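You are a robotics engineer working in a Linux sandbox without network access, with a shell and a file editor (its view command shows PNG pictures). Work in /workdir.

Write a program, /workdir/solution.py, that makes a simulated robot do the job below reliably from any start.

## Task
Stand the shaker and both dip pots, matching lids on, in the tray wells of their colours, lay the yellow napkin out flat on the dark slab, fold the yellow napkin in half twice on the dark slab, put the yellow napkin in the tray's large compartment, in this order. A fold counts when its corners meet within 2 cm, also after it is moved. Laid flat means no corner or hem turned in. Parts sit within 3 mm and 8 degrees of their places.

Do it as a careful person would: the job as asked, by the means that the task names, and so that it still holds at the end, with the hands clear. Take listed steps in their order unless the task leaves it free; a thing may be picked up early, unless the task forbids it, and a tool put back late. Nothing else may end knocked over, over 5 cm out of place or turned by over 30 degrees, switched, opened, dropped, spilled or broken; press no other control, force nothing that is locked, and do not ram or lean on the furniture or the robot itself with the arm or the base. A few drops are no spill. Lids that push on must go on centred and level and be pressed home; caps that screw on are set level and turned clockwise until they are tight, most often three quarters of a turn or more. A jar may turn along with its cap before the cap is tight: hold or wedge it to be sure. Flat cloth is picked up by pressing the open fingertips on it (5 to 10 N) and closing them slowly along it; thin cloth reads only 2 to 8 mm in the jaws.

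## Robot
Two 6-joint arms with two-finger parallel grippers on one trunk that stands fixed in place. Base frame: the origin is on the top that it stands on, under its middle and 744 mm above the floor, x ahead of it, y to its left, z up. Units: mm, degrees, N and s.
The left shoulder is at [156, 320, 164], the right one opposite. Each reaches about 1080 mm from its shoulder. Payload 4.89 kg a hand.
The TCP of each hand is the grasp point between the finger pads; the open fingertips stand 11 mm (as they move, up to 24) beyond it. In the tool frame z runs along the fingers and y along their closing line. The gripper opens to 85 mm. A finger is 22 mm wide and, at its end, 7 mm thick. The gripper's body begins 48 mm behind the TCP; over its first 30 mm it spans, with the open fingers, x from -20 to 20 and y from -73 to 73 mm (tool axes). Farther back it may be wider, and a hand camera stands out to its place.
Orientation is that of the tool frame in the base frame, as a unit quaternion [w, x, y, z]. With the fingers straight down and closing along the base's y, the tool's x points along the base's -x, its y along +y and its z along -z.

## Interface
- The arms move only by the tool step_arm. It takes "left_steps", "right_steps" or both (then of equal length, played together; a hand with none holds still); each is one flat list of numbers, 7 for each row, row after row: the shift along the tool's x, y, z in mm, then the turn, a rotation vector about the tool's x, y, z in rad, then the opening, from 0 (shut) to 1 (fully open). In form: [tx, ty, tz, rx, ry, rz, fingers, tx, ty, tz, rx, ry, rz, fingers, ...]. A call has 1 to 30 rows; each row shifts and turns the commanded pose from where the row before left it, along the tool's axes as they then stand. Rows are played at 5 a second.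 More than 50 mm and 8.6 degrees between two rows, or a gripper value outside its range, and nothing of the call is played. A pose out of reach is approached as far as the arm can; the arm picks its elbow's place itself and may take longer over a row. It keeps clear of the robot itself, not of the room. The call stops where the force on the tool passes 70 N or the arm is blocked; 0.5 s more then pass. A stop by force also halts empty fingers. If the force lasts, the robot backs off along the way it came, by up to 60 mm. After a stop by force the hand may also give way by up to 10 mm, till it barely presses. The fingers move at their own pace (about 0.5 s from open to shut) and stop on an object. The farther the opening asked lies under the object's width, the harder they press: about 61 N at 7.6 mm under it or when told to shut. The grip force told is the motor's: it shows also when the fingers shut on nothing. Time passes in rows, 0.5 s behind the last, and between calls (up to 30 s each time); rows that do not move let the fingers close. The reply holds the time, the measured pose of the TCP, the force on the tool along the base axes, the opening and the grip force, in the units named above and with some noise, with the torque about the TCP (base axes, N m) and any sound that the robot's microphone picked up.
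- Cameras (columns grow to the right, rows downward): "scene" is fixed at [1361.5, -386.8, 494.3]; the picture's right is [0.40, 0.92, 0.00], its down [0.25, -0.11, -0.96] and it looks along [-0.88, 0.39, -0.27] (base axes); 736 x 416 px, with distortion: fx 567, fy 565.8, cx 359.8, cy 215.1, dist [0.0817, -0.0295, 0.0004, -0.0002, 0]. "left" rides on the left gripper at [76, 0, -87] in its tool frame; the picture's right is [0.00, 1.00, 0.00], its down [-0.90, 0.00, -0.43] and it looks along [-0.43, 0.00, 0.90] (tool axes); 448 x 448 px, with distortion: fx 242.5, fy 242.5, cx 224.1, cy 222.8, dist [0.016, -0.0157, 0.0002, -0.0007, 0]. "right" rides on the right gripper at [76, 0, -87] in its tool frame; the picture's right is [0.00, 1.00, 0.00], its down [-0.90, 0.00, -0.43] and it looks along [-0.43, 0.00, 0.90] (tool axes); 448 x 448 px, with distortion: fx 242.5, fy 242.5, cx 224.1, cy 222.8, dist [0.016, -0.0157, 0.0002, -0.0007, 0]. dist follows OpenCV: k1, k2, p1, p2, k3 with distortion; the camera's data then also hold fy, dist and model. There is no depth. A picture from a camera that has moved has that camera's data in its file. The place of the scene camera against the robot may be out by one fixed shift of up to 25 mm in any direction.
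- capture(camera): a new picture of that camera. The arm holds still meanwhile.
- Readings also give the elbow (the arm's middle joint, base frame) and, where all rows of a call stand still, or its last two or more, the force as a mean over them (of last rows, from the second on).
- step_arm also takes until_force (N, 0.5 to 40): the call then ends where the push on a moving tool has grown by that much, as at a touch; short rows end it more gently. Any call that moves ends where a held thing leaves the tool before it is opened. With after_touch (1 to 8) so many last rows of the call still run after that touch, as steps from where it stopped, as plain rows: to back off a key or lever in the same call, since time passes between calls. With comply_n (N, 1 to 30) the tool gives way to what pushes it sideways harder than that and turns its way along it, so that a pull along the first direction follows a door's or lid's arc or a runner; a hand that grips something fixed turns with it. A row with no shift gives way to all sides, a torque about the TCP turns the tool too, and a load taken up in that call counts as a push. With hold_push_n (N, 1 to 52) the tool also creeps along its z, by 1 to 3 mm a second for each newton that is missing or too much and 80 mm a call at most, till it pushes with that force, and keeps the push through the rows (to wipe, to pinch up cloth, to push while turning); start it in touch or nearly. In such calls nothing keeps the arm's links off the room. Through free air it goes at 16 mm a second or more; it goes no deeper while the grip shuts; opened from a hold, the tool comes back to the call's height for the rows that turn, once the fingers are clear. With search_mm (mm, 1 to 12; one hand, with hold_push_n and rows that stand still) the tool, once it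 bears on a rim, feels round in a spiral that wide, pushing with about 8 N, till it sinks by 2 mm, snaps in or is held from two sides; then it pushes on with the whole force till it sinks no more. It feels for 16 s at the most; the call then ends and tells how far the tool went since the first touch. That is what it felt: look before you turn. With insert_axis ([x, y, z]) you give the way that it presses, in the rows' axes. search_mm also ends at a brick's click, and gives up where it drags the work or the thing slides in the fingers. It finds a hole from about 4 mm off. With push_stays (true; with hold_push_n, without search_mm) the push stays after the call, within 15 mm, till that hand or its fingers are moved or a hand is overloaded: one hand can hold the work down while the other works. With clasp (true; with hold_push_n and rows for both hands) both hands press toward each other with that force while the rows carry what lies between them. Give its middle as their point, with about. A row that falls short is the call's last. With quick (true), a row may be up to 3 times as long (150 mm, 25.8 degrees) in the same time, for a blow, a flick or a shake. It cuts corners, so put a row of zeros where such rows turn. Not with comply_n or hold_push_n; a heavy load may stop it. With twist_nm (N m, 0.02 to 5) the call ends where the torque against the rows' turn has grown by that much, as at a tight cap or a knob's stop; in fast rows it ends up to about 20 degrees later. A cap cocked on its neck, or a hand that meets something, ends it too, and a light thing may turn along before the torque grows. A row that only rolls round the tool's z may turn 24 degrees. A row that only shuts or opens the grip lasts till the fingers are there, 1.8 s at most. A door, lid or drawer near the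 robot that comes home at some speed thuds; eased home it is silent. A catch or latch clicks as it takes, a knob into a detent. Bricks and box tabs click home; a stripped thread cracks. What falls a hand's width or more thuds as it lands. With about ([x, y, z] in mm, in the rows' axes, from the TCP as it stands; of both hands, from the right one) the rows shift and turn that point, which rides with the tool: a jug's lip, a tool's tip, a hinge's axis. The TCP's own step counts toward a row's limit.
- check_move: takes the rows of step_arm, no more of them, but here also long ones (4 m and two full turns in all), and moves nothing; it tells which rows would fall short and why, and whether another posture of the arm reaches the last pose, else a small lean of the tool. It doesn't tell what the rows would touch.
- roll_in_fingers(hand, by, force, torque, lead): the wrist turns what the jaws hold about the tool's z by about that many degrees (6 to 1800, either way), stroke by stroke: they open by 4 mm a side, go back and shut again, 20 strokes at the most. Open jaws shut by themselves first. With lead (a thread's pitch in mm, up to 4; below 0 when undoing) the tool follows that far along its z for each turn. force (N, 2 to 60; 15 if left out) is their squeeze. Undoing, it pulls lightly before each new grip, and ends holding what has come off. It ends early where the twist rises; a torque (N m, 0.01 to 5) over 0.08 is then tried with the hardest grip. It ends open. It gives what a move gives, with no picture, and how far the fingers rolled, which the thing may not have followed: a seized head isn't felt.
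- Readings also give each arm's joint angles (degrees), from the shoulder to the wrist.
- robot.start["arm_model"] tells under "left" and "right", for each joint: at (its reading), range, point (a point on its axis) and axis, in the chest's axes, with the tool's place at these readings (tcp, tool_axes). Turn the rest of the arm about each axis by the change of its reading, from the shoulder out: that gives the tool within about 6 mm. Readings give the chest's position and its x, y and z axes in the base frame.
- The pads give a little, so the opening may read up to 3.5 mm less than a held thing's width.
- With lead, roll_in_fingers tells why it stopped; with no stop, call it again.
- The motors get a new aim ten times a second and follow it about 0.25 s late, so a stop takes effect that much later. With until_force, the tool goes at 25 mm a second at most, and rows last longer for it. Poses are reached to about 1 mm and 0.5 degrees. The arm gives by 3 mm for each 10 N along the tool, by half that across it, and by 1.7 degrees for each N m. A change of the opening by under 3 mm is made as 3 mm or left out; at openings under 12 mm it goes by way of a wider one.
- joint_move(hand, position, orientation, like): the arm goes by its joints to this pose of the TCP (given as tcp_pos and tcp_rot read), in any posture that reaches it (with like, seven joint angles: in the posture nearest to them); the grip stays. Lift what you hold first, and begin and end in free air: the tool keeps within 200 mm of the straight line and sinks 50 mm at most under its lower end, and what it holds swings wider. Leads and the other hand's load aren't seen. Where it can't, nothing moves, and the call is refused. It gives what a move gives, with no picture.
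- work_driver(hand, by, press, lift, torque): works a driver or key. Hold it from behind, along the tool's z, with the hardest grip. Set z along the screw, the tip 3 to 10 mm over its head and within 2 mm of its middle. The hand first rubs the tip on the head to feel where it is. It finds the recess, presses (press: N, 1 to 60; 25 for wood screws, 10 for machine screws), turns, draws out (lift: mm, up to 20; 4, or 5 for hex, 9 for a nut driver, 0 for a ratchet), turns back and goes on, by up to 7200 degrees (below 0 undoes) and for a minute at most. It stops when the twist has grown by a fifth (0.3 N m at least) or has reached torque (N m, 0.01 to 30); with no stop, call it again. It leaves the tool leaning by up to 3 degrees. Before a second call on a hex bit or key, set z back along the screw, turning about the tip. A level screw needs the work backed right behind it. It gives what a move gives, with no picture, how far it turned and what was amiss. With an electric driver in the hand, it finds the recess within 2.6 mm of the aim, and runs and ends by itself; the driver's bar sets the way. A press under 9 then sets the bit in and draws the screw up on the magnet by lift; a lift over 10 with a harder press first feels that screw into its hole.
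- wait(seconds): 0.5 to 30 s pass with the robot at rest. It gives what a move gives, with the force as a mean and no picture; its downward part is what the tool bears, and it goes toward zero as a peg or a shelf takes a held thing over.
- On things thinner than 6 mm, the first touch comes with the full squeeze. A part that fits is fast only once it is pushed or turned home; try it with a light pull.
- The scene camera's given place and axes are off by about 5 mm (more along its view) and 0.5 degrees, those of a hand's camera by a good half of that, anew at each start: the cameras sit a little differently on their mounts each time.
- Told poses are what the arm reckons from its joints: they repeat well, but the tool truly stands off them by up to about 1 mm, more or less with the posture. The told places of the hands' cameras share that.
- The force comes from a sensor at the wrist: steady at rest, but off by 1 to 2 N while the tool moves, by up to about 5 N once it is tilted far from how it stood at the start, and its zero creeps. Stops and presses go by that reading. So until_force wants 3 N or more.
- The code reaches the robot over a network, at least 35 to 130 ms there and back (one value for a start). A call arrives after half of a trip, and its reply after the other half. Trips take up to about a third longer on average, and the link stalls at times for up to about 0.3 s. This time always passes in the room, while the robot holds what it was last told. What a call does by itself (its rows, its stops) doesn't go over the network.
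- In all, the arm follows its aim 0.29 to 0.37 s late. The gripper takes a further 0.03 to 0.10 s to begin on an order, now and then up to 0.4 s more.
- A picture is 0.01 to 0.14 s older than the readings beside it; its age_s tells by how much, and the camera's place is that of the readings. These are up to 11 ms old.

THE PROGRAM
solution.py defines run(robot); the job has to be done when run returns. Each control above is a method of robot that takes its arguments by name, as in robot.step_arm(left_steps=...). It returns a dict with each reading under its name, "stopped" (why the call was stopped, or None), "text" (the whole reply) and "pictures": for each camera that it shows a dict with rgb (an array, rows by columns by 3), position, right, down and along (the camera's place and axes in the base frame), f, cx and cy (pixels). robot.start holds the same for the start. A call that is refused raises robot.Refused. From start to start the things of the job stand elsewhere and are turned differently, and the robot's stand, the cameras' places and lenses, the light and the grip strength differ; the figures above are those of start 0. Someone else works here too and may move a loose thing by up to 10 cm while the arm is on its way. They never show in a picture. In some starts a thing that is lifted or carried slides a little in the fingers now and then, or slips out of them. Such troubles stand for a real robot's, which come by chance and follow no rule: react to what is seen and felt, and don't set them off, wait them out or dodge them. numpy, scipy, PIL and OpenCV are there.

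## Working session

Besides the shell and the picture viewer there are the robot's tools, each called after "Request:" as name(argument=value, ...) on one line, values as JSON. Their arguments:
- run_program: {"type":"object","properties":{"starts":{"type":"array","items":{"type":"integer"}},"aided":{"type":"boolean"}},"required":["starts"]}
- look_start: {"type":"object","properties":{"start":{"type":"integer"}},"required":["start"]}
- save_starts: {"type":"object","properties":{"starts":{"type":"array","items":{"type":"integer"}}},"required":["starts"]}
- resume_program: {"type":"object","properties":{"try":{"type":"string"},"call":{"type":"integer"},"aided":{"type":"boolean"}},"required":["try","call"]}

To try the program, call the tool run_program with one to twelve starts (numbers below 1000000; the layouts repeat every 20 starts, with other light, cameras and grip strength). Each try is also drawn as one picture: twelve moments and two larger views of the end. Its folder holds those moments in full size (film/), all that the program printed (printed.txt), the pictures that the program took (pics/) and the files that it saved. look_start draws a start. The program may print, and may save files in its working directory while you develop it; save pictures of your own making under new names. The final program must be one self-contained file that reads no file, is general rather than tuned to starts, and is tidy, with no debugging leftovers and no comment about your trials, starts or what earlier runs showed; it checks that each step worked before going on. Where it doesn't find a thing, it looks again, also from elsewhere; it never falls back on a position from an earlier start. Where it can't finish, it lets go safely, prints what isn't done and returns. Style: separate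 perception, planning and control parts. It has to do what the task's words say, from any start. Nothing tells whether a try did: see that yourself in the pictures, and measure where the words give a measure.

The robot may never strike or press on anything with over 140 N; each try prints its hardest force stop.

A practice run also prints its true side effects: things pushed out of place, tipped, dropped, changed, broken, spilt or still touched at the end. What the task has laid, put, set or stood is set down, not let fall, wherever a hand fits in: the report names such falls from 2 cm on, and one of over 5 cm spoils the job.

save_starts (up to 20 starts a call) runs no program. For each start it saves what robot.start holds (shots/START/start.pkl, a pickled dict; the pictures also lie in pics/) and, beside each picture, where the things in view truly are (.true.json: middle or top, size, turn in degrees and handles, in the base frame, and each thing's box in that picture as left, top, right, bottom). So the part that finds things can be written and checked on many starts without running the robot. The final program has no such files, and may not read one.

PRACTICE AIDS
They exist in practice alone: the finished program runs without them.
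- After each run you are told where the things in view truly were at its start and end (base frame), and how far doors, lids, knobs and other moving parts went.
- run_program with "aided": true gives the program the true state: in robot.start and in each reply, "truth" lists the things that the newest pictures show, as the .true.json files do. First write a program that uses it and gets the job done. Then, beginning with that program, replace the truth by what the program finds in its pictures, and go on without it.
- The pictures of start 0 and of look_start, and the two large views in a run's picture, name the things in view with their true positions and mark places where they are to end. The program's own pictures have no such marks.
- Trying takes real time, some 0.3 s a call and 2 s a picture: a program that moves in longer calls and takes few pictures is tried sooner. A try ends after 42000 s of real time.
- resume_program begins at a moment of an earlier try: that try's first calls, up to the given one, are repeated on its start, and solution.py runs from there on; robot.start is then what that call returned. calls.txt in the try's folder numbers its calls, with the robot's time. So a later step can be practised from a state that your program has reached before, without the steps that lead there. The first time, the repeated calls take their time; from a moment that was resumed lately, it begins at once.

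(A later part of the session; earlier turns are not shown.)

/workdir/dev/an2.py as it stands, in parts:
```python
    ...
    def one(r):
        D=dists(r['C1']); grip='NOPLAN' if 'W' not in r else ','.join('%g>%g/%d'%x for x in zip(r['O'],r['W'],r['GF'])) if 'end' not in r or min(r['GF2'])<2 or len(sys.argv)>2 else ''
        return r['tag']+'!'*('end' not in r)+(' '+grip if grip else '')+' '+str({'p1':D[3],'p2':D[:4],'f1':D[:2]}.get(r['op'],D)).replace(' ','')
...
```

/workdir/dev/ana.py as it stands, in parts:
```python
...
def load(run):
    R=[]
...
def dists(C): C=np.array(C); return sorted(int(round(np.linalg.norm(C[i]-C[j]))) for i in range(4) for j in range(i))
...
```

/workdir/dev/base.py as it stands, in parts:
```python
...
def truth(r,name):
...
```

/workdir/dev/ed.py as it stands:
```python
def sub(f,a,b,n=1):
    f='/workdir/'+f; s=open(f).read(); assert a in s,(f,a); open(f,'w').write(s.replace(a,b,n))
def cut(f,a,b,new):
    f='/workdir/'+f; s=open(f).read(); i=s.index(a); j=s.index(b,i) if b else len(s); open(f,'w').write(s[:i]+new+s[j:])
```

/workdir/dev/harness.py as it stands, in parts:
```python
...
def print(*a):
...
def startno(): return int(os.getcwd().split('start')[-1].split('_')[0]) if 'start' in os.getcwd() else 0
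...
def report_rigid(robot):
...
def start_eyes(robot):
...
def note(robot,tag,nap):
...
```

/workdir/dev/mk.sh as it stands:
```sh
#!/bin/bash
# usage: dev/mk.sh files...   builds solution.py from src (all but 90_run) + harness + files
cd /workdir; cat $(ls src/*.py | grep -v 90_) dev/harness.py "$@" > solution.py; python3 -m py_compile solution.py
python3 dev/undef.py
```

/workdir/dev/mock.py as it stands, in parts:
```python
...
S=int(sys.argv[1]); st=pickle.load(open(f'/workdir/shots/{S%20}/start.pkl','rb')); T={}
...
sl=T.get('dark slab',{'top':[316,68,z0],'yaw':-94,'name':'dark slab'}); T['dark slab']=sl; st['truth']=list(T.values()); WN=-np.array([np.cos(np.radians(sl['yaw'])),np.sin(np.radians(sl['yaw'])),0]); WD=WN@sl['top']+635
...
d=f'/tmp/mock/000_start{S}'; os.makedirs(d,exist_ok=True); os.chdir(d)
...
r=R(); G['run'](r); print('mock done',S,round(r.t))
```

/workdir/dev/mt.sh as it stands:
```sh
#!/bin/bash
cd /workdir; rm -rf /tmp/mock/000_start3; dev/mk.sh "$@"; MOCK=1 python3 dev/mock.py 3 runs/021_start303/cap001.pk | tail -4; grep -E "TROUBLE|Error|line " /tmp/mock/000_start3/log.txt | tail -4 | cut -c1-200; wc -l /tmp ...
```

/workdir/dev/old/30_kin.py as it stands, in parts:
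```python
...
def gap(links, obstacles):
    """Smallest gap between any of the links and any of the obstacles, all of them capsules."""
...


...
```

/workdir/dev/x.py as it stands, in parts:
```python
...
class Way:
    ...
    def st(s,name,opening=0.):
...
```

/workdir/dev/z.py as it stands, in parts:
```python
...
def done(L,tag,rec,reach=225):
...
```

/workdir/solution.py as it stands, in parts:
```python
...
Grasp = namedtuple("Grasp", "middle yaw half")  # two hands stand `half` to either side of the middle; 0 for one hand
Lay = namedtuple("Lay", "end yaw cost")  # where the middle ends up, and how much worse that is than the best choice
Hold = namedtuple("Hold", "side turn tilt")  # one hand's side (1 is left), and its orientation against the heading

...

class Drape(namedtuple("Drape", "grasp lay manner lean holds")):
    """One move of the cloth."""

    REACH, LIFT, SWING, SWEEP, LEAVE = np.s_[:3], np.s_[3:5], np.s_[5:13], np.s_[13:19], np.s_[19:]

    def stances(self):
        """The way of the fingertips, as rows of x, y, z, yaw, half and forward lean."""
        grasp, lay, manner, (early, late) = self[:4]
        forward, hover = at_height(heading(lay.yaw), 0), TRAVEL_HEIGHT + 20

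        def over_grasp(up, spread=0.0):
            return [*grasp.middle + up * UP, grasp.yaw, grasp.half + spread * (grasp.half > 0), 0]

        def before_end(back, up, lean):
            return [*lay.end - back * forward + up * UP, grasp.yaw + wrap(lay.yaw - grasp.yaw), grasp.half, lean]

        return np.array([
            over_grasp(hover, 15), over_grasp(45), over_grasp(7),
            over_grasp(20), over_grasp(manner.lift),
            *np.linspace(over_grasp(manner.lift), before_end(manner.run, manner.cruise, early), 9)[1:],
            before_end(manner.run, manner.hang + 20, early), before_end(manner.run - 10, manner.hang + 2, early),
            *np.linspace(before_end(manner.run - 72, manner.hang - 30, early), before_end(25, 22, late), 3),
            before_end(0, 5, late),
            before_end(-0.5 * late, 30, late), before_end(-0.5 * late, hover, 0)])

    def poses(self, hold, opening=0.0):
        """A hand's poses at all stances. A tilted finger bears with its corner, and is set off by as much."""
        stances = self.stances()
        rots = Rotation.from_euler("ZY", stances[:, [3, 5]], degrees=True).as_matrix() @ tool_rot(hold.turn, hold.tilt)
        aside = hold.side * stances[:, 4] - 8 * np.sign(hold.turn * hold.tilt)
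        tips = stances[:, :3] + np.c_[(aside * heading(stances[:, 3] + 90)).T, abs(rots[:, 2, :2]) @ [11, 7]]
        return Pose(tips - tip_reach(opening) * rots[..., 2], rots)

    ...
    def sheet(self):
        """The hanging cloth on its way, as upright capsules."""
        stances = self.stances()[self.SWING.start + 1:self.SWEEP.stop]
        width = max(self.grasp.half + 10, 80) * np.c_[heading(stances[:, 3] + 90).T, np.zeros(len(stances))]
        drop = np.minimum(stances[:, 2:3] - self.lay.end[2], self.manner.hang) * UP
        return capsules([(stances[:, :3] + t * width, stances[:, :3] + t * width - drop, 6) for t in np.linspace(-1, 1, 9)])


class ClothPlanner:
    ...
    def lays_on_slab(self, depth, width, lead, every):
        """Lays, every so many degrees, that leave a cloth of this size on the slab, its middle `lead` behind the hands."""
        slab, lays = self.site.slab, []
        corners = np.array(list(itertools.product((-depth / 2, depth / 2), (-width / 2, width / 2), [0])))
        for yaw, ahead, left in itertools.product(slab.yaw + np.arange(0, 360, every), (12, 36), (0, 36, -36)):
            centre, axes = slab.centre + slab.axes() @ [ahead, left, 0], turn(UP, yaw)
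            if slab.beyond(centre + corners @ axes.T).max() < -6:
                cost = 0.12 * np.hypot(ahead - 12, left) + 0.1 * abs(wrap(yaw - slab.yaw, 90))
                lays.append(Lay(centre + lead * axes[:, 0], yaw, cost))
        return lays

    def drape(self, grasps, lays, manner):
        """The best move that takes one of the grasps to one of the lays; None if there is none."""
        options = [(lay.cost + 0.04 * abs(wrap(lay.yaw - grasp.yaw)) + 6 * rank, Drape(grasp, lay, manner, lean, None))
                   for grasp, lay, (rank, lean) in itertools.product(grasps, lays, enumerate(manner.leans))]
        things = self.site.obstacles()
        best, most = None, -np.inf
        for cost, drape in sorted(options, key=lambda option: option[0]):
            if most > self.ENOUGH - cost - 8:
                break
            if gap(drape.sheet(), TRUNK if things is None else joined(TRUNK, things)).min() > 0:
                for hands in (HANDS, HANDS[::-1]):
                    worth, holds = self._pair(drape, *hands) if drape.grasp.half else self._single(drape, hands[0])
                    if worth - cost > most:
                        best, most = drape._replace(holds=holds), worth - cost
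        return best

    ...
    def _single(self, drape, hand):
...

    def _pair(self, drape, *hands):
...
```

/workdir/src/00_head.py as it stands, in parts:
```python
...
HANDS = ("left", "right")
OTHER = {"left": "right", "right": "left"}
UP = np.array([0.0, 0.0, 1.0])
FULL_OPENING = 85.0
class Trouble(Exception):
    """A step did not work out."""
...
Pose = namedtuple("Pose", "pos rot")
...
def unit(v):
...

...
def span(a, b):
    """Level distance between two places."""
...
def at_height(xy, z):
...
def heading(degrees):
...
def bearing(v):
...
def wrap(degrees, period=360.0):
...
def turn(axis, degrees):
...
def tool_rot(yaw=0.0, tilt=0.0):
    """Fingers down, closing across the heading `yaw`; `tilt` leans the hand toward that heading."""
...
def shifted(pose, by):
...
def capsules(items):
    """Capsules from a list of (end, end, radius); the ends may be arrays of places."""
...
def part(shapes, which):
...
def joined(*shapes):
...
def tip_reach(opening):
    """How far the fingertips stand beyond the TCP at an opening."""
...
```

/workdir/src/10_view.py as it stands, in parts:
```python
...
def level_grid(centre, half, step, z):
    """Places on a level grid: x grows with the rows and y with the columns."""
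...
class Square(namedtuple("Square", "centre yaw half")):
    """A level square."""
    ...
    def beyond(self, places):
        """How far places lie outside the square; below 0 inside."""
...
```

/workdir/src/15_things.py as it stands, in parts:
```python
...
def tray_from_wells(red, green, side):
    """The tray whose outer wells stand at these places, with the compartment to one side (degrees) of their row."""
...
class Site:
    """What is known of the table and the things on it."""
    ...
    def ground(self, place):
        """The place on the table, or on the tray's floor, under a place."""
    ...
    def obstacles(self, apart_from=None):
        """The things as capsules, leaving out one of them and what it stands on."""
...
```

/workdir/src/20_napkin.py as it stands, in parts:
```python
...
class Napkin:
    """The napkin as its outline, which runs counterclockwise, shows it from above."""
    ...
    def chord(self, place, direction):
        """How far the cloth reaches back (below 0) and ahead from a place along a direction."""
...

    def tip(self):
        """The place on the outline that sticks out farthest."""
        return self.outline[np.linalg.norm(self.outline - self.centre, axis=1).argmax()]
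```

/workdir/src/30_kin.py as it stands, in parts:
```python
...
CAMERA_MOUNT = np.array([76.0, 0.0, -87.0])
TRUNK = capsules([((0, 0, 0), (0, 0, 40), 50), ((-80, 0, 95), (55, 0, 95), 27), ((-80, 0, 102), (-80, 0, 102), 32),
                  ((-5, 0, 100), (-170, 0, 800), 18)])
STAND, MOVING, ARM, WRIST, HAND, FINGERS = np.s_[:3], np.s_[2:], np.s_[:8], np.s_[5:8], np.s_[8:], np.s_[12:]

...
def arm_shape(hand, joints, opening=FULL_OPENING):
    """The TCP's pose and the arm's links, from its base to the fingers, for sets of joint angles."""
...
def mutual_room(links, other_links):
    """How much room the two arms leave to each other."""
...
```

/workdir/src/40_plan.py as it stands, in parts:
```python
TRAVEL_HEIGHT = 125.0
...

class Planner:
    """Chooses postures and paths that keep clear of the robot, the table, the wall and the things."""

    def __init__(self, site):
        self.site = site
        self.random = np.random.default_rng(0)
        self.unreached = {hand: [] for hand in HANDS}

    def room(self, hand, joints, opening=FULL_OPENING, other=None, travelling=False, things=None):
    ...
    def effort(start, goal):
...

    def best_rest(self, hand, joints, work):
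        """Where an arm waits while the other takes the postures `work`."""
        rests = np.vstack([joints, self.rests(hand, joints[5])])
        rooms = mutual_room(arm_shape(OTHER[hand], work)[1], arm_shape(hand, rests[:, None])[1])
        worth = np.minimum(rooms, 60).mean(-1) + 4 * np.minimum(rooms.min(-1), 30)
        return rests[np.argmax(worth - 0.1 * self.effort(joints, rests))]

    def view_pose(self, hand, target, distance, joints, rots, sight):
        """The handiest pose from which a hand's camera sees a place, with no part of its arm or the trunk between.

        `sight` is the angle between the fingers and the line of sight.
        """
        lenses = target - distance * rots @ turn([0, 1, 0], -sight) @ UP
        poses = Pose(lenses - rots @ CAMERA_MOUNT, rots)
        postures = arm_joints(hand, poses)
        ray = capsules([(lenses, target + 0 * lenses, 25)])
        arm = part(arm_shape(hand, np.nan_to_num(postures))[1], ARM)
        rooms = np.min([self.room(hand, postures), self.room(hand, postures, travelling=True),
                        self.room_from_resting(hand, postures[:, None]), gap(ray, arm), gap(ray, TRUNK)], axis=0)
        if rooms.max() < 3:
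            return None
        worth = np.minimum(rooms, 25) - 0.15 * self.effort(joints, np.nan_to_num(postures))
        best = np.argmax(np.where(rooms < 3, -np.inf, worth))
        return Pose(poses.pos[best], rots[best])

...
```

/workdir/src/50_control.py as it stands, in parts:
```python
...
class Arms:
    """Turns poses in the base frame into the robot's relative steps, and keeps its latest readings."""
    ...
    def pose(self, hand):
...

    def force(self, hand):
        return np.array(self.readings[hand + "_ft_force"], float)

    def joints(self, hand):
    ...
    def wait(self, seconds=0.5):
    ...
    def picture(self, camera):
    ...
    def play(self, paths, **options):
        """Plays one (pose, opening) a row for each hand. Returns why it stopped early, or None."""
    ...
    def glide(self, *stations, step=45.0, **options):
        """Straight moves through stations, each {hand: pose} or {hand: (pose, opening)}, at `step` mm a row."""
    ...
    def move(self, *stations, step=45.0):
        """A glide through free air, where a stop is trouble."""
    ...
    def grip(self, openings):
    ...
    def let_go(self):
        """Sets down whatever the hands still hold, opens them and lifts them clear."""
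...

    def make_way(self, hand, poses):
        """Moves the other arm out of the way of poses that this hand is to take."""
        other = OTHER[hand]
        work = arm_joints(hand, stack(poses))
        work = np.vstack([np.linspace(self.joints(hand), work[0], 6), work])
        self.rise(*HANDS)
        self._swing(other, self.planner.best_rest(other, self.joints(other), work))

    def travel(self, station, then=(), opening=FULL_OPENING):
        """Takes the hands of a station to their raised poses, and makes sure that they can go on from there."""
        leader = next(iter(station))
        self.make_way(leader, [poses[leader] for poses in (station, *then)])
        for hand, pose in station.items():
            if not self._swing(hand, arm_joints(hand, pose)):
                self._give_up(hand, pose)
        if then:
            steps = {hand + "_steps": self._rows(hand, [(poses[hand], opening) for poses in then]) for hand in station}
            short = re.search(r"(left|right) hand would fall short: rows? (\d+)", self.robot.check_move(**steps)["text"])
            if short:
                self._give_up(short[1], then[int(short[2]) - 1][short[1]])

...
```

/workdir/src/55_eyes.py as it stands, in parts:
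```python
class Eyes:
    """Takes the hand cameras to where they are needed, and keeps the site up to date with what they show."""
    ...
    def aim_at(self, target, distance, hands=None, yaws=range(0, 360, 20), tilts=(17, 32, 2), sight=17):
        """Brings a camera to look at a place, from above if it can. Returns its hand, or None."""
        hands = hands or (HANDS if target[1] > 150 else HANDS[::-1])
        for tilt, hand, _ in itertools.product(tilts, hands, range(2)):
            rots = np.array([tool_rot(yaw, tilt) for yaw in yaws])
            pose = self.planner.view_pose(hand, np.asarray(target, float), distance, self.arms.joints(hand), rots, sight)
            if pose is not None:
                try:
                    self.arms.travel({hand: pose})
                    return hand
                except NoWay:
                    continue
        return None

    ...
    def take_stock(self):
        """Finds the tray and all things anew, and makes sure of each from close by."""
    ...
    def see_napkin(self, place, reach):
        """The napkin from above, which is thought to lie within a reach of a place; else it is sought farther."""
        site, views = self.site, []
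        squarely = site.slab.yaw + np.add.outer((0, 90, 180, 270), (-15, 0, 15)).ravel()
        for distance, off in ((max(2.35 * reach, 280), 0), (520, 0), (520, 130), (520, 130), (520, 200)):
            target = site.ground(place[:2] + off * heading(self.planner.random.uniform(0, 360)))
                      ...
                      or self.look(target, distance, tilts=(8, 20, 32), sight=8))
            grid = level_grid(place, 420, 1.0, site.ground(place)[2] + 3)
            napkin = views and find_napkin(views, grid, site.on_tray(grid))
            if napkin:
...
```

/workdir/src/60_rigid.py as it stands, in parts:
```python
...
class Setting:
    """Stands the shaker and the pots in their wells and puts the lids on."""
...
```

```bash
cd /workdir && mkdir -p dev/old/src6 && cp src/* dev/old/src6/ && cat > src/45_drape.py <<'E'


# ======================================================================================
# Planning: cloth
# ======================================================================================

# Cloth is moved in one way only: it is pinched up by one hand or two, lifted till it hangs,
# and laid down again in a forward sweep. The fingers close along the forward heading, `yaw`.

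# Two hands stand `half` to either side of the middle; 0 means one hand. The middle is where the fingers
# meet; open, they stand `ahead` of it. `hang` is the length of cloth that then hangs under them.
Grasp = namedtuple("Grasp", "middle yaw half opening ahead hang")
Lay = namedtuple("Lay", "end yaw cost")  # where the middle ends up, and how much worse that is than the best choice
Hold = namedtuple("Hold", "side turn tilt")  # one hand's side (1 is left), and its orientation against the heading

# The cloth is lifted by `lift` before it travels, and arrives with its end `cruise` above the table. That end brushes
# the table for the length `brush` while the hands sink by `dip`, and is drawn on by `drag` while the rest is laid.
# `leans` is the choice of forward leans at the sweep's two ends. The fingers open to `release` and `leave` (forward, up).
Manner = namedtuple("Manner", "lift cruise brush dip drag leans release leave pace")
SPREADING = Manner(80, 60, 60, 30, 0, ((0, -25), (0, 0), (20, 0), (-20, -20)), 30, (30, 2), 20)
FOLDING = Manner(180, 40, 110, 18, 20, ((0, 35), (0, 20)), 14, (22, 26), 12)
STOWING = Manner(230, 100, 70, 18, 15, ((0, 35), (0, 20), (20, 20), (0, 0)), 14, (22, 26), 12)


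class Drape(namedtuple("Drape", "grasp lay manner lean holds")):
    """One move of the cloth."""

    REACH, RAISE, SWING, SWEEP, LEAVE = np.s_[:3], np.s_[3:5], np.s_[5:14], np.s_[14:20], np.s_[20:]

    def stances(self):
        """The way of the fingertips, as rows of x, y, z, yaw, half and forward lean."""
        grasp, lay, manner, (early, late) = self[:4]
        hang, hover, slack_half = grasp.hang, TRAVEL_HEIGHT + 20, max(grasp.half - 1.5, 0)
        run = hang - manner.dip + manner.drag + manner.brush

        def over_grasp(ahead, up, half):
            return [*grasp.middle + at_height(ahead * heading(grasp.yaw), up), grasp.yaw, half, 0]

        def over_end(ahead, up, lean):
            return [*lay.end + at_height(ahead * heading(lay.yaw), up), grasp.yaw + wrap(lay.yaw - grasp.yaw), slack_half, lean]

        lifted = over_grasp(-min(manner.lift, hang) / 2 * (grasp.ahead > 0), manner.lift, slack_half)
        return np.array([
            over_grasp(grasp.ahead, hover, grasp.half and grasp.half + 15),
            over_grasp(grasp.ahead, 45, grasp.half), over_grasp(grasp.ahead, 5, grasp.half),
            over_grasp(0, 5, slack_half), over_grasp(0, 25, slack_half),
            *np.linspace(lifted, over_end(-run - 10, hang + manner.cruise, early), 9),
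            over_end(-run - 10, hang + 20, early), over_end(-run, hang + 2, early),
            *np.linspace(over_end(manner.brush - run, hang - manner.dip, early), over_end(-25, 23, late), 3),
            over_end(0, 8, late),
            over_end(manner.leave[0], 8 + manner.leave[1], late), over_end(30, hover, 0)])

    def poses(self, hold, opening=0.0):
        """A hand's poses at all stances. A tilted finger bears with its corner, and is set off by as much."""
        stances = self.stances()
        rots = Rotation.from_euler("ZY", stances[:, [3, 5]], degrees=True).as_matrix() @ tool_rot(hold.turn, hold.tilt)
        aside = hold.side * stances[:, 4] - 8 * np.sign(hold.turn * hold.tilt)
        tips = stances[:, :3] + np.c_[(aside * heading(stances[:, 3] + 90)).T, abs(rots[:, 2, :2]) @ [11, 7 + opening / 2]]
        return Pose(tips - tip_reach(opening) * rots[..., 2], rots)

    def stations(self, phase, opening=0.0):
        """The stations of a phase for `Arms.glide`; with no opening given, the fingers stay as they are."""
        ways = [[Pose(*pose) for pose in zip(*self.poses(hold, opening))][phase] for hold in self.holds.values()]
        return [{hand: (pose, opening) if opening else pose for hand, pose in zip(self.holds, poses)} for poses in zip(*ways)]

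    def sheet(self):
        """The hanging cloth on its way, as upright capsules."""
        stances = self.stances()[self.SWING.start + 2:self.SWEEP.stop]
        width = max(self.grasp.half + 30, 85) * np.c_[heading(stances[:, 3] + 90).T, np.zeros(len(stances))]
        drop = np.minimum(stances[:, 2:3] - self.lay.end[2], self.grasp.hang) * UP
        return capsules([(stances[:, :3] + t * width, stances[:, :3] + t * width - drop, 6) for t in np.linspace(-1, 1, 9)])


class ClothPlanner:
    """Chooses where the napkin is pinched and laid, and with which hands in which postures."""

    TILTS = (0, 15, -15, 30, -30)
    ENOUGH = 16.0
    HEM_DEPTH, CREASE_DEPTH, RIDGE_OPENING = 36.5, 24.0, 42.0
    RIDGE_INSETS = ((14, 14), (24, 24))

    def __init__(self, planner):
        self.planner, self.site = planner, planner.site

    def spreading(self, napkin, side):
        """The move that takes the napkin up by its straightest stretch of hem and lays it out on the slab."""
        edges = [edge for edge in napkin.edges(50) if 0.4 * side < span(edge.start, edge.end) < 1.08 * side]
        lays = self._lays_on_slab(side, side, side / 2 - self.HEM_DEPTH, 10)
        for edge in sorted(edges, key=lambda edge: -span(edge.start, edge.end) - 200 * edge.square.sum()):
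            along = unit(edge.end - edge.start)
            insets = [np.interp(span(edge.start, edge.end), (200, 280), (32 if square else 13, 48)) for square in edge.square]
            ends = edge.start + insets[0] * along, edge.end - insets[1] * along
            grasp = self._edge_grasp(np.mean(ends, axis=0), bearing(along) - 90, span(*ends) / 2, self.HEM_DEPTH, side)
            drape = self._drape([grasp], lays, SPREADING)
            if drape:
                return drape
        return None

    def folding(self, napkin, yaw, offset):
        """The move that pinches the napkin up along its middle line across a heading, so that its halves hang together."""
        centre, yaw, length, width = napkin.box(yaw)
        insets = self.RIDGE_INSETS[int(width > 0.75 * length)]
        middle = self.site.ground(centre + offset)
        hang = (length - self.RIDGE_OPENING) / 2
        grasps = [Grasp(middle, way, (width - sum(insets)) / 2, self.RIDGE_OPENING, 0, hang) for way in (yaw, yaw + 180)]
        return self._drape(grasps, self._lays_on_slab(length / 2, width, hang - length / 4, 30), FOLDING)

    def stowing(self, napkin, yaw):
        """The move that takes the folded napkin by its crease, which lies toward a heading, and lays it in the tray."""
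        (centre, yaw, length, _), compartment = napkin.box(yaw), self.site.tray.compartment
        crease = centre + napkin.chord(centre, heading(yaw))[1] * heading(yaw)
        grasp = self._edge_grasp(crease, yaw, 0, self.CREASE_DEPTH, length)
        lays = [Lay(compartment.centre + at_height((grasp.hang - length / 2) * heading(way), 0), way, 0)
                for way in compartment.yaw + np.arange(0, 360, 90)]
        return self._drape([grasp], lays, STOWING)

    def _edge_grasp(self, place, yaw, half, depth, length):
        """One finger pins the cloth at a depth from its edge, and the other pushes the edge up to it."""
        opening = depth + 8
        return Grasp(self.site.ground(place - depth * heading(yaw)), yaw, half, opening, opening / 2, length - depth)

    def _lays_on_slab(self, depth, width, lead, every):
        """Lays, every so many degrees, that leave a cloth of this size on the slab, its middle `lead` behind the hands."""
        slab, lays = self.site.slab, []
        corners = np.array(list(itertools.product((-depth / 2, depth / 2), (-width / 2, width / 2), [0])))
        for yaw, ahead, left in itertools.product(slab.yaw + np.arange(0, 360, every), (12, 36), (0, 36, -36)):
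            centre, axes = slab.centre + slab.axes() @ [ahead, left, 0], turn(UP, yaw)
            if slab.beyond(centre + corners @ axes.T).max() < -6:
                cost = 0.12 * np.hypot(ahead - 12, left) + 0.1 * abs(wrap(yaw - slab.yaw, 90))
                lays.append(Lay(centre + lead * axes[:, 0], yaw, cost))
        return lays

    def _drape(self, grasps, lays, manner):
        """The best move that takes one of the grasps to one of the lays; None if there is none."""
        options = [(lay.cost + 0.04 * abs(wrap(lay.yaw - grasp.yaw)) + 6 * rank, Drape(grasp, lay, manner, lean, None))
                   for grasp, lay, (rank, lean) in itertools.product(grasps, lays, enumerate(manner.leans))]
        things = self.site.obstacles()
        best, most = None, -np.inf
        for cost, drape in sorted(options, key=lambda option: option[0]):
            if most > self.ENOUGH - cost - 8:
                break
            if gap(drape.sheet(), TRUNK if things is None else joined(TRUNK, things)).min() > 0:
                for hands in (HANDS, HANDS[::-1]):
                    worth, holds = self._pair(drape, *hands) if drape.grasp.half else self._single(drape, hands[0])
                    if worth - cost > most:
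                        best, most = drape._replace(holds=holds), worth - cost
        return best

E
sed -n '/    def _holds/,$p' dev/old/src6/45_drape.py >> src/45_drape.py
cat > src/52_draping.py <<'E'


class Draping:
    """Plays the moves of the cloth."""

    PRESSES = (6.0, 8.0, 10.0)
    GENTLE_OPENING, LEAST_WIDTH, LEAST_SQUEEZE = 2.0, 1.0, 4.0

    def __init__(self, arms):
        self.arms = arms

    def run(self, drape):
        """Plays a whole move. Returns whether the fingers got hold of the cloth."""
        arms, reach = self.arms, drape.stations(drape.REACH, drape.grasp.opening)
        hover, *later = drape.stations(np.s_[:])
        arms.travel(hover, later, drape.manner.release)
        arms.move(*reach, step=30)
        held = self.take(drape)
        if held:
            self.lay(drape)
        else:
            arms.move(*reach[::-1], step=30)
        arms.grip({hand: FULL_OPENING for hand in drape.holds})
        return held

    def take(self, drape):
        """Pinches the cloth and raises it a little; a hand that comes up empty tries again. Returns whether all hold."""
        arms, empty = self.arms, list(drape.holds)
        low, raised = drape.stations(drape.RAISE)
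        ready = drape.stations(drape.REACH, drape.grasp.opening)[-1]
        for press in self.PRESSES:
            self.pinch(drape.grasp, empty, press)
            self.follow([raised], 12)
            empty = [hand for hand in drape.holds if arms.width(hand) < self.LEAST_WIDTH]
            if not empty:
                return True
            arms.grip({hand: drape.grasp.opening for hand in empty})
            arms.glide({**low, **{hand: ready[hand] for hand in empty}}, step=10)
        arms.grip({hand: drape.grasp.opening for hand in drape.holds})
        return False

    def pinch(self, grasp, hands, press):
        """Presses the open fingertips on the cloth and closes them slowly along it, no harder than it takes."""
        arms = self.arms
        arms.press(hands, press)

        def closing(aim, opening, rise):
            slide = at_height(grasp.ahead * (opening / grasp.opening - 1) * heading(grasp.yaw), rise)
            return shifted(aim, slide - (tip_reach(opening) - tip_reach(grasp.opening)) * aim.rot[:, 2]), opening

        openings = [*np.linspace(grasp.opening, self.GENTLE_OPENING, 7)[1:], *[self.GENTLE_OPENING] * 2]
        steps = list(zip(openings, (0, 0, 0, 0, 0.7, 0.7, 1.5, 4)))
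        self.check(arms.play({hand: [closing(arms.aim[hand], *step) for step in steps] for hand in hands}))
        self.secure(hands)

    def secure(self, hands):
        """Shuts those hands fully that don't feel the cloth."""
        loose = {hand: 0 for hand in hands if self.arms.squeeze(hand) < self.LEAST_SQUEEZE}
        if loose:
            self.arms.grip(loose)

    def lay(self, drape):
        """Lets the cloth hang and come to rest, sweeps it onto its place and lets go."""
        arms, manner = self.arms, drape.manner
        sweep, (aside, above) = drape.stations(drape.SWEEP), drape.stations(drape.LEAVE, manner.release)
        self.follow(drape.stations(drape.SWING), 30)
        self.follow(sweep[:1] * 4 + sweep, manner.pace)
        arms.glide(*drape.stations(drape.SWEEP, manner.release)[-1:] * 3)
        arms.move(aside, step=10)
        arms.move(above)

    def follow(self, stations, step):
        """Goes through stations, and goes on if a hand loses the cloth, so that the other still lays it down."""
        for _ in range(3):
            if not self.check(self.arms.glide(*stations, step=step)):
                break
            distances = [sum(np.linalg.norm(pose.pos - self.arms.aim[hand].pos) for hand, pose in station.items())
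                         for station in stations]
            stations = stations[np.argmin(distances):]
        self.secure(stations[-1])

    @staticmethod
    def check(stopped):
        """Returns whether a call ended because cloth slipped out; any other stop is trouble."""
        if stopped and "left the tool" not in stopped:
            raise Trouble("a move with the napkin " + stopped)
        return bool(stopped)
E
cat > src/70_folding.py <<'E'


# ======================================================================================
# The job: the napkin
# ======================================================================================

class Folding:
    """Lays the napkin out flat, folds it twice and puts it into the tray."""

    CRUMPLED, FLAT, HALVED, QUARTERED, STOWED = range(5)
    STEPS = ("laid out flat", "folded once", "folded twice", "in the tray")
    MOVES, WAYS = 12, 5

    def __init__(self, eyes):
        self.eyes, self.arms, self.site = eyes, eyes.arms, eyes.site
        self.planner, self.draping = ClothPlanner(eyes.planner), Draping(eyes.arms)
        self.stage = self.CRUMPLED
        self.side = 1.54 * self.site.slab.half
        self.place, self.reach = self.site.slab.centre, 225
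        self.lead = self.hem = 0.0

    def run(self):
        """Returns the steps that are not done."""
        for moves_left in range(self.MOVES, -1, -1):
            try:
                napkin = self.look()
                self.stage = self.judge(napkin)
                if self.stage == self.STOWED or not moves_left:
                    break
                self.advance(napkin)
            except Trouble as trouble:
                print("napkin: %s" % trouble)
                self.arms.let_go()
        return self.STEPS[self.stage:]

    def look(self):
        return self.eyes.see_napkin(self.place, self.reach)

    def judge(self, napkin):
        _, _, *sides = napkin.box(0)
        short, long = np.sort(sides) / self.side
        if napkin.is_flat():
            self.side, self.hem = max(sides), self.lead
            return self.FLAT
        if self.stage >= self.FLAT and long > 0.92 and 0.45 < short < 0.56 and napkin.area > 0.86 * np.prod(sides):
            return self.HALVED
        if self.stage >= self.HALVED and long < 0.62:
            return self.STOWED if self.site.tray.compartment.beyond(napkin.centre) < 0 else self.QUARTERED
        return self.CRUMPLED

    def plan(self, napkin):
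        if self.stage == self.CRUMPLED:
            return self.planner.spreading(napkin, self.side)
        if self.stage == self.QUARTERED:
            return self.planner.stowing(napkin, self.lead)
        yaw = self.lead + self.FIRST if self.stage == self.FLAT else self.lead + 90
        return self.planner.folding(napkin, yaw, self.SHIFT * heading(self.hem))

    FIRST, SHIFT = 0, 3.0

    def advance(self, napkin):
        """Makes the next move, by the first way that the arms can go."""
        for _ in range(self.WAYS):
            drape = self.plan(napkin)
            if drape is None:
                break
            try:
                if self.draping.run(drape):
                    self.lead, self.hem = drape.lay.yaw, self.hem + drape.lay.yaw - drape.grasp.yaw
                    self.place = drape.lay.end - at_height(0.43 * drape.grasp.hang * heading(self.lead), 0)
                    self.reach = (225, 200, 140, 140)[self.stage]
                return
            except NoWay:
                continue
        raise Trouble("the arms don't reach it")
E
python3 - <<'E'
import sys; sys.path.insert(0,'dev')
from ed import *
sub('src/20_napkin.py','''    def tip(self):''','''    def box(self, yaw):
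        """The smallest rectangle round the outline: its middle, its axis nearest to a heading, its length that way, its width."""
        centre, sides, angle = cv2.minAreaRect(self.contour)
        axis = yaw + wrap(angle - yaw, 90)
        return (np.array(centre), axis, *(sides if abs(wrap(axis - angle, 180)) < 45 else sides[::-1]))

    def is_flat(self):
        """Whether it shows as a full square, with no corner or hem turned in."""
        corners = self.corners()
        sides = np.linalg.norm(corners - np.roll(corners, 1, axis=0), axis=1)
        return (sides.min() > max(0.94 * sides.max(), 260) and min(map(self.depth, corners)) > -12.5
                and self.area > 0.905 * max(self.box(0)[2:]) ** 2)

    def tip(self):''')
sub('src/50_control.py','''    def force(self, hand):''','''    def squeeze(self, hand):
        return float(self.readings[hand + "_grip_force"])

    def force(self, hand):''')
sub('src/50_control.py','''    def make_way(self, hand, poses):
        """Moves the other arm out of the way of poses that this hand is to take."""''','''    def make_way(self, hand, poses, cone):
        """Moves the other arm out of the way of poses that this hand is to take, and out of its camera's cone."""''')
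sub('src/50_control.py','self.joints(other), work))','self.joints(other), work, cone))')
sub('src/50_control.py','then=(), opening=FULL_OPENING):','then=(), opening=FULL_OPENING, cone=None):')
sub('src/50_control.py','for poses in (station, *then)])','for poses in (station, *then)], cone)')
cut('src/40_plan.py','    def best_rest','    def view_pose','''    def best_rest(self, hand, joints, work, cone):
        """Where an arm waits while the other takes the postures `work`, and perhaps looks through a cone."""
        rests = np.vstack([joints, self.rests(hand, joints[5])])
        rooms = mutual_room(arm_shape(OTHER[hand], work)[1], arm_shape(hand, rests[:, None])[1])
        worth = np.minimum(rooms, 60).mean(-1) + 4 * np.minimum(rooms.min(-1), 30)
        if cone is not None:
            worth += 0.5 * np.minimum(gap(part(arm_shape(hand, rests)[1], OUTER), cone), 20)
        return rests[np.argmax(worth - 0.1 * self.effort(joints, rests))]

''')
sub('src/40_plan.py','class Planner:','''def view_cone(pose, target):
    """The space through which a hand's camera sees a place and its surroundings."""
    lens = pose.pos + pose.rot @ CAMERA_MOUNT
    centres = [lens + share * (target - lens) for share in (0.3, 0.55, 0.8)]
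    return capsules([(centre, centre, 0.42 * np.linalg.norm(centre - lens)) for centre in centres])


class Planner:''')
sub('src/30_kin.py','STAND, MOVING, ARM, WRIST, HAND, FINGERS = np.s_[:3], np.s_[2:], np.s_[:8], np.s_[5:8], np.s_[8:], np.s_[12:]','STAND, MOVING, OUTER, ARM, WRIST, HAND, FINGERS = np.s_[:3, 2:, 4:, :8, 5:8, 8:, 12:]')
sub('src/55_eyes.py','self.arms.travel({hand: pose})','self.arms.travel({hand: pose}, cone=view_cone(pose, target))')
sub('src/55_eyes.py','level_grid(place, 420,','level_grid(place, 600,')
E
cat > dev/w.py <<'E'
import json
MOCK='MOCK' in os.environ
def record(**k):
    with open('rec.jsonl','a') as f: f.write(json.dumps(k,default=lambda a:np.round(a,1).tolist())+'\n')
def corners(robot):
    if MOCK: return np.array(robot.truth['dark slab']['top'])+[[160,-160,0],[160,160,0],[-160,160,0],[-160,-160,0.]]
    return np.array(robot.truth['yellow napkin']['own_corners'],float)
class Stop(Exception): pass
class LabDraping(Draping):
    def run(s,d):
        s.rec.update(grasp=d.grasp._asdict(),lay=d.lay._asdict(),lean=d.lean,holds=d.holds,pinches=[]); r=Draping.run(s,d); s.rec['held']=r; return r
    def pinch(s,g,hands,press):
        Draping.pinch(s,g,hands,press); a=s.arms; s.rec['pinches'].append([(h[0],a.opening[h],a.width(h),a.squeeze(h)) for h in hands])
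    def follow(s,st,step):
        Draping.follow(s,st,step); a=s.arms; s.rec.setdefault('W',[]).append([(a.opening[h],a.width(h),a.squeeze(h)) for h in st[0]])
        if len(st)==9 and s.rec['stage']: a.wait(1); a.picture('scene'); print('tag',a.robot.npic,'h%d'%s.rec['stage']); s.rec['Ch']=corners(a.robot); s.rec['Ph']=[a.pose(h).pos+23.7*a.pose(h).rot[:,2] for h in st[0]]
class LabFolding(Folding):
    def __init__(s,eyes,D=LabDraping):
        Folding.__init__(s,eyes); s.r=eyes.arms.robot; s.draping=D(eyes.arms); s.draping.rec={'stage':0}; s.var={}; s.n=0
    def look(s):
        rec=s.draping.rec; nap=Folding.look(s) if not MOCK or not s.n else s.fake(); s.n+=1; tag=('s','f1','f2','in')[rec['stage']]; note(s.r,tag,nap); t=s.r.truth['yellow napkin']; s.pending=dict(rec,tag=tag,C1=corners(s.r),Q=nap.corners(),box=nap.box(s.lead),area=nap.area,open=t['lies_open'],top=t['top_z']-s.site.level,pic=s.r.npic,t=s.r.last['time'],var=s.var,lead=s.lead,hem=s.hem)
        return nap
    def fake(s):
        l,w=((160,160),(80,160),(80,80),(80,80))[s.stage]; P=np.array([[l,-w],[l,w],[-l,w],[-l,-w],[l,-w]])@turn(UP,s.lead)[:2,:2].T+s.place[:2]
        return Napkin(np.vstack([np.linspace(a,b,int(span(a,b)),endpoint=False) for a,b in zip(P,P[1:])]))
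    def judge(s,nap):
        was=s.stage; st=Folding.judge(s,nap); record(**s.pending,judged=st); s.draping.rec={'stage':st,'C0':corners(s.r)}; s.after(was,st,nap); return st
    def after(s,was,st,nap):
        if st<was and was>=2 or s.n>8: raise Stop
def prepare(robot,rigid=False):
    if MOCK:
        T=robot.truth; sl=T['dark slab']; S=np.array(sl['top'],float); site=Site(); site.level=S[2]; site.slab=Square(S,sl['yaw']+90,210); n=site.slab.axes()[:,1]; site.wall=(n,n@S+636)
        tr=T['bamboo tasting tray']; sc=tr['size'][1]/322; A=turn(UP,tr['yaw']); site.tray=tray_from_wells(*[at_height(tr['centre'],S[2])+A@[k*74.5,114.4,0]*sc for k in(-1,1)],-90); return Eyes(Arms(robot,Planner(site)))
    eyes=start_eyes(robot)
    if rigid: print('left',Setting(eyes).run()); report_rigid(robot)
    else: eyes.THINGS=(); eyes.take_stock()
    return eyes
E
cat > dev/e35.py <<'E'
def main(robot):
    k=startno()//20%12; F=LabFolding(prepare(robot)); v=F.var=dict(first=(0,90)[k%2],press=(6,12)[k//2%2],ins=(12,20,6)[k//4],pin=(24,38,30)[k%3])
    F.FIRST=v['first']; F.planner.RIDGE_INSETS=((v['ins'],)*2,(24,24)); F.planner.CREASE_DEPTH=v['pin']; plan=F.plan
    def p(nap): F.draping.PRESSES=(v['press'],12,16) if F.stage==2 else (6,8,10); return plan(nap)
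    F.plan=p
    try: print('left',F.run())
    except Stop: pass
E
dev/mt.sh dev/w.py dev/e35.py; grep -v '^  #' /tmp/mock/000_start3/log.txt | tail -20 | cut -c1-200
```

```text
mock done 3 185
5 /tmp/mock/000_start3/rec.jsonl
tag 1 s
> s open 0.44 top 26 D [80] vis [321, 277, 337, 179] [27, 178, 4, 0] 210
tag 1 s
> s open 0.44 top 26 D [80] vis [320, 319, 319, 319] [0, 0, 0, 0] 320
tag 2 h1
tag 2 f1
> f1 open 0.44 top 26 D [80] vis [159, 319, 160, 319] [0, 0, 0, 0] 226
tag 3 h2
tag 3 f2
> f2 open 0.44 top 26 D [80] vis [159, 159, 160, 159] [0, 0, 0, 0] 160
tag 4 h3
tag 4 in
> in open 0.44 top 26 D [80] vis [160, 159, 159, 159] [0, 0, 0, 0] 160
left ()
real 3
```

```bash
cd /workdir && python3 - <<'E'
import sys; sys.path.insert(0,'dev')
from ed import *
sub('src/45_drape.py','middle = self.site.ground(centre + offset)','middle = self.site.ground(centre + offset @ heading(yaw) * heading(yaw))')
E
cat > dev/an3.py <<'E'
from ana import *
import itertools
V=len(sys.argv)>2
for s,G in itertools.groupby(load(sys.argv[1]),lambda r:r['s']):
    G=list(G)
    def one(r):
        D=dists(r['C1']); P=r.get('pinches',[])
        grip='' if len(P)==1 and not(V and r['tag'] in sys.argv[2]) else '('+';'.join(','.join('%g>%g/%d'%tuple(x[1:]) for x in p) for p in P)+')'
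        lost='~' if r.get('held') and min(x[1] for x in r['W'][-1])<1 else ''
        return r['tag']+'!'*(not r.get('held'))+lost+grip+' '+str({'s':'%d%%'%(100*r['open'])+('/%d'%D[0] if r['open']>.85 else ''),'f1':D[:2]}.get(r['tag'],D)).replace(' ','')+'=%d'%r['judged']
    print(s,*G[0]['var'].values(),':',' | '.join(map(one,G[1:])),'t%d'%G[-1]['t'])
E
dev/mt.sh dev/w.py dev/e35.py
```

```text
mock done 3 185
5 /tmp/mock/000_start3/rec.jsonl
```

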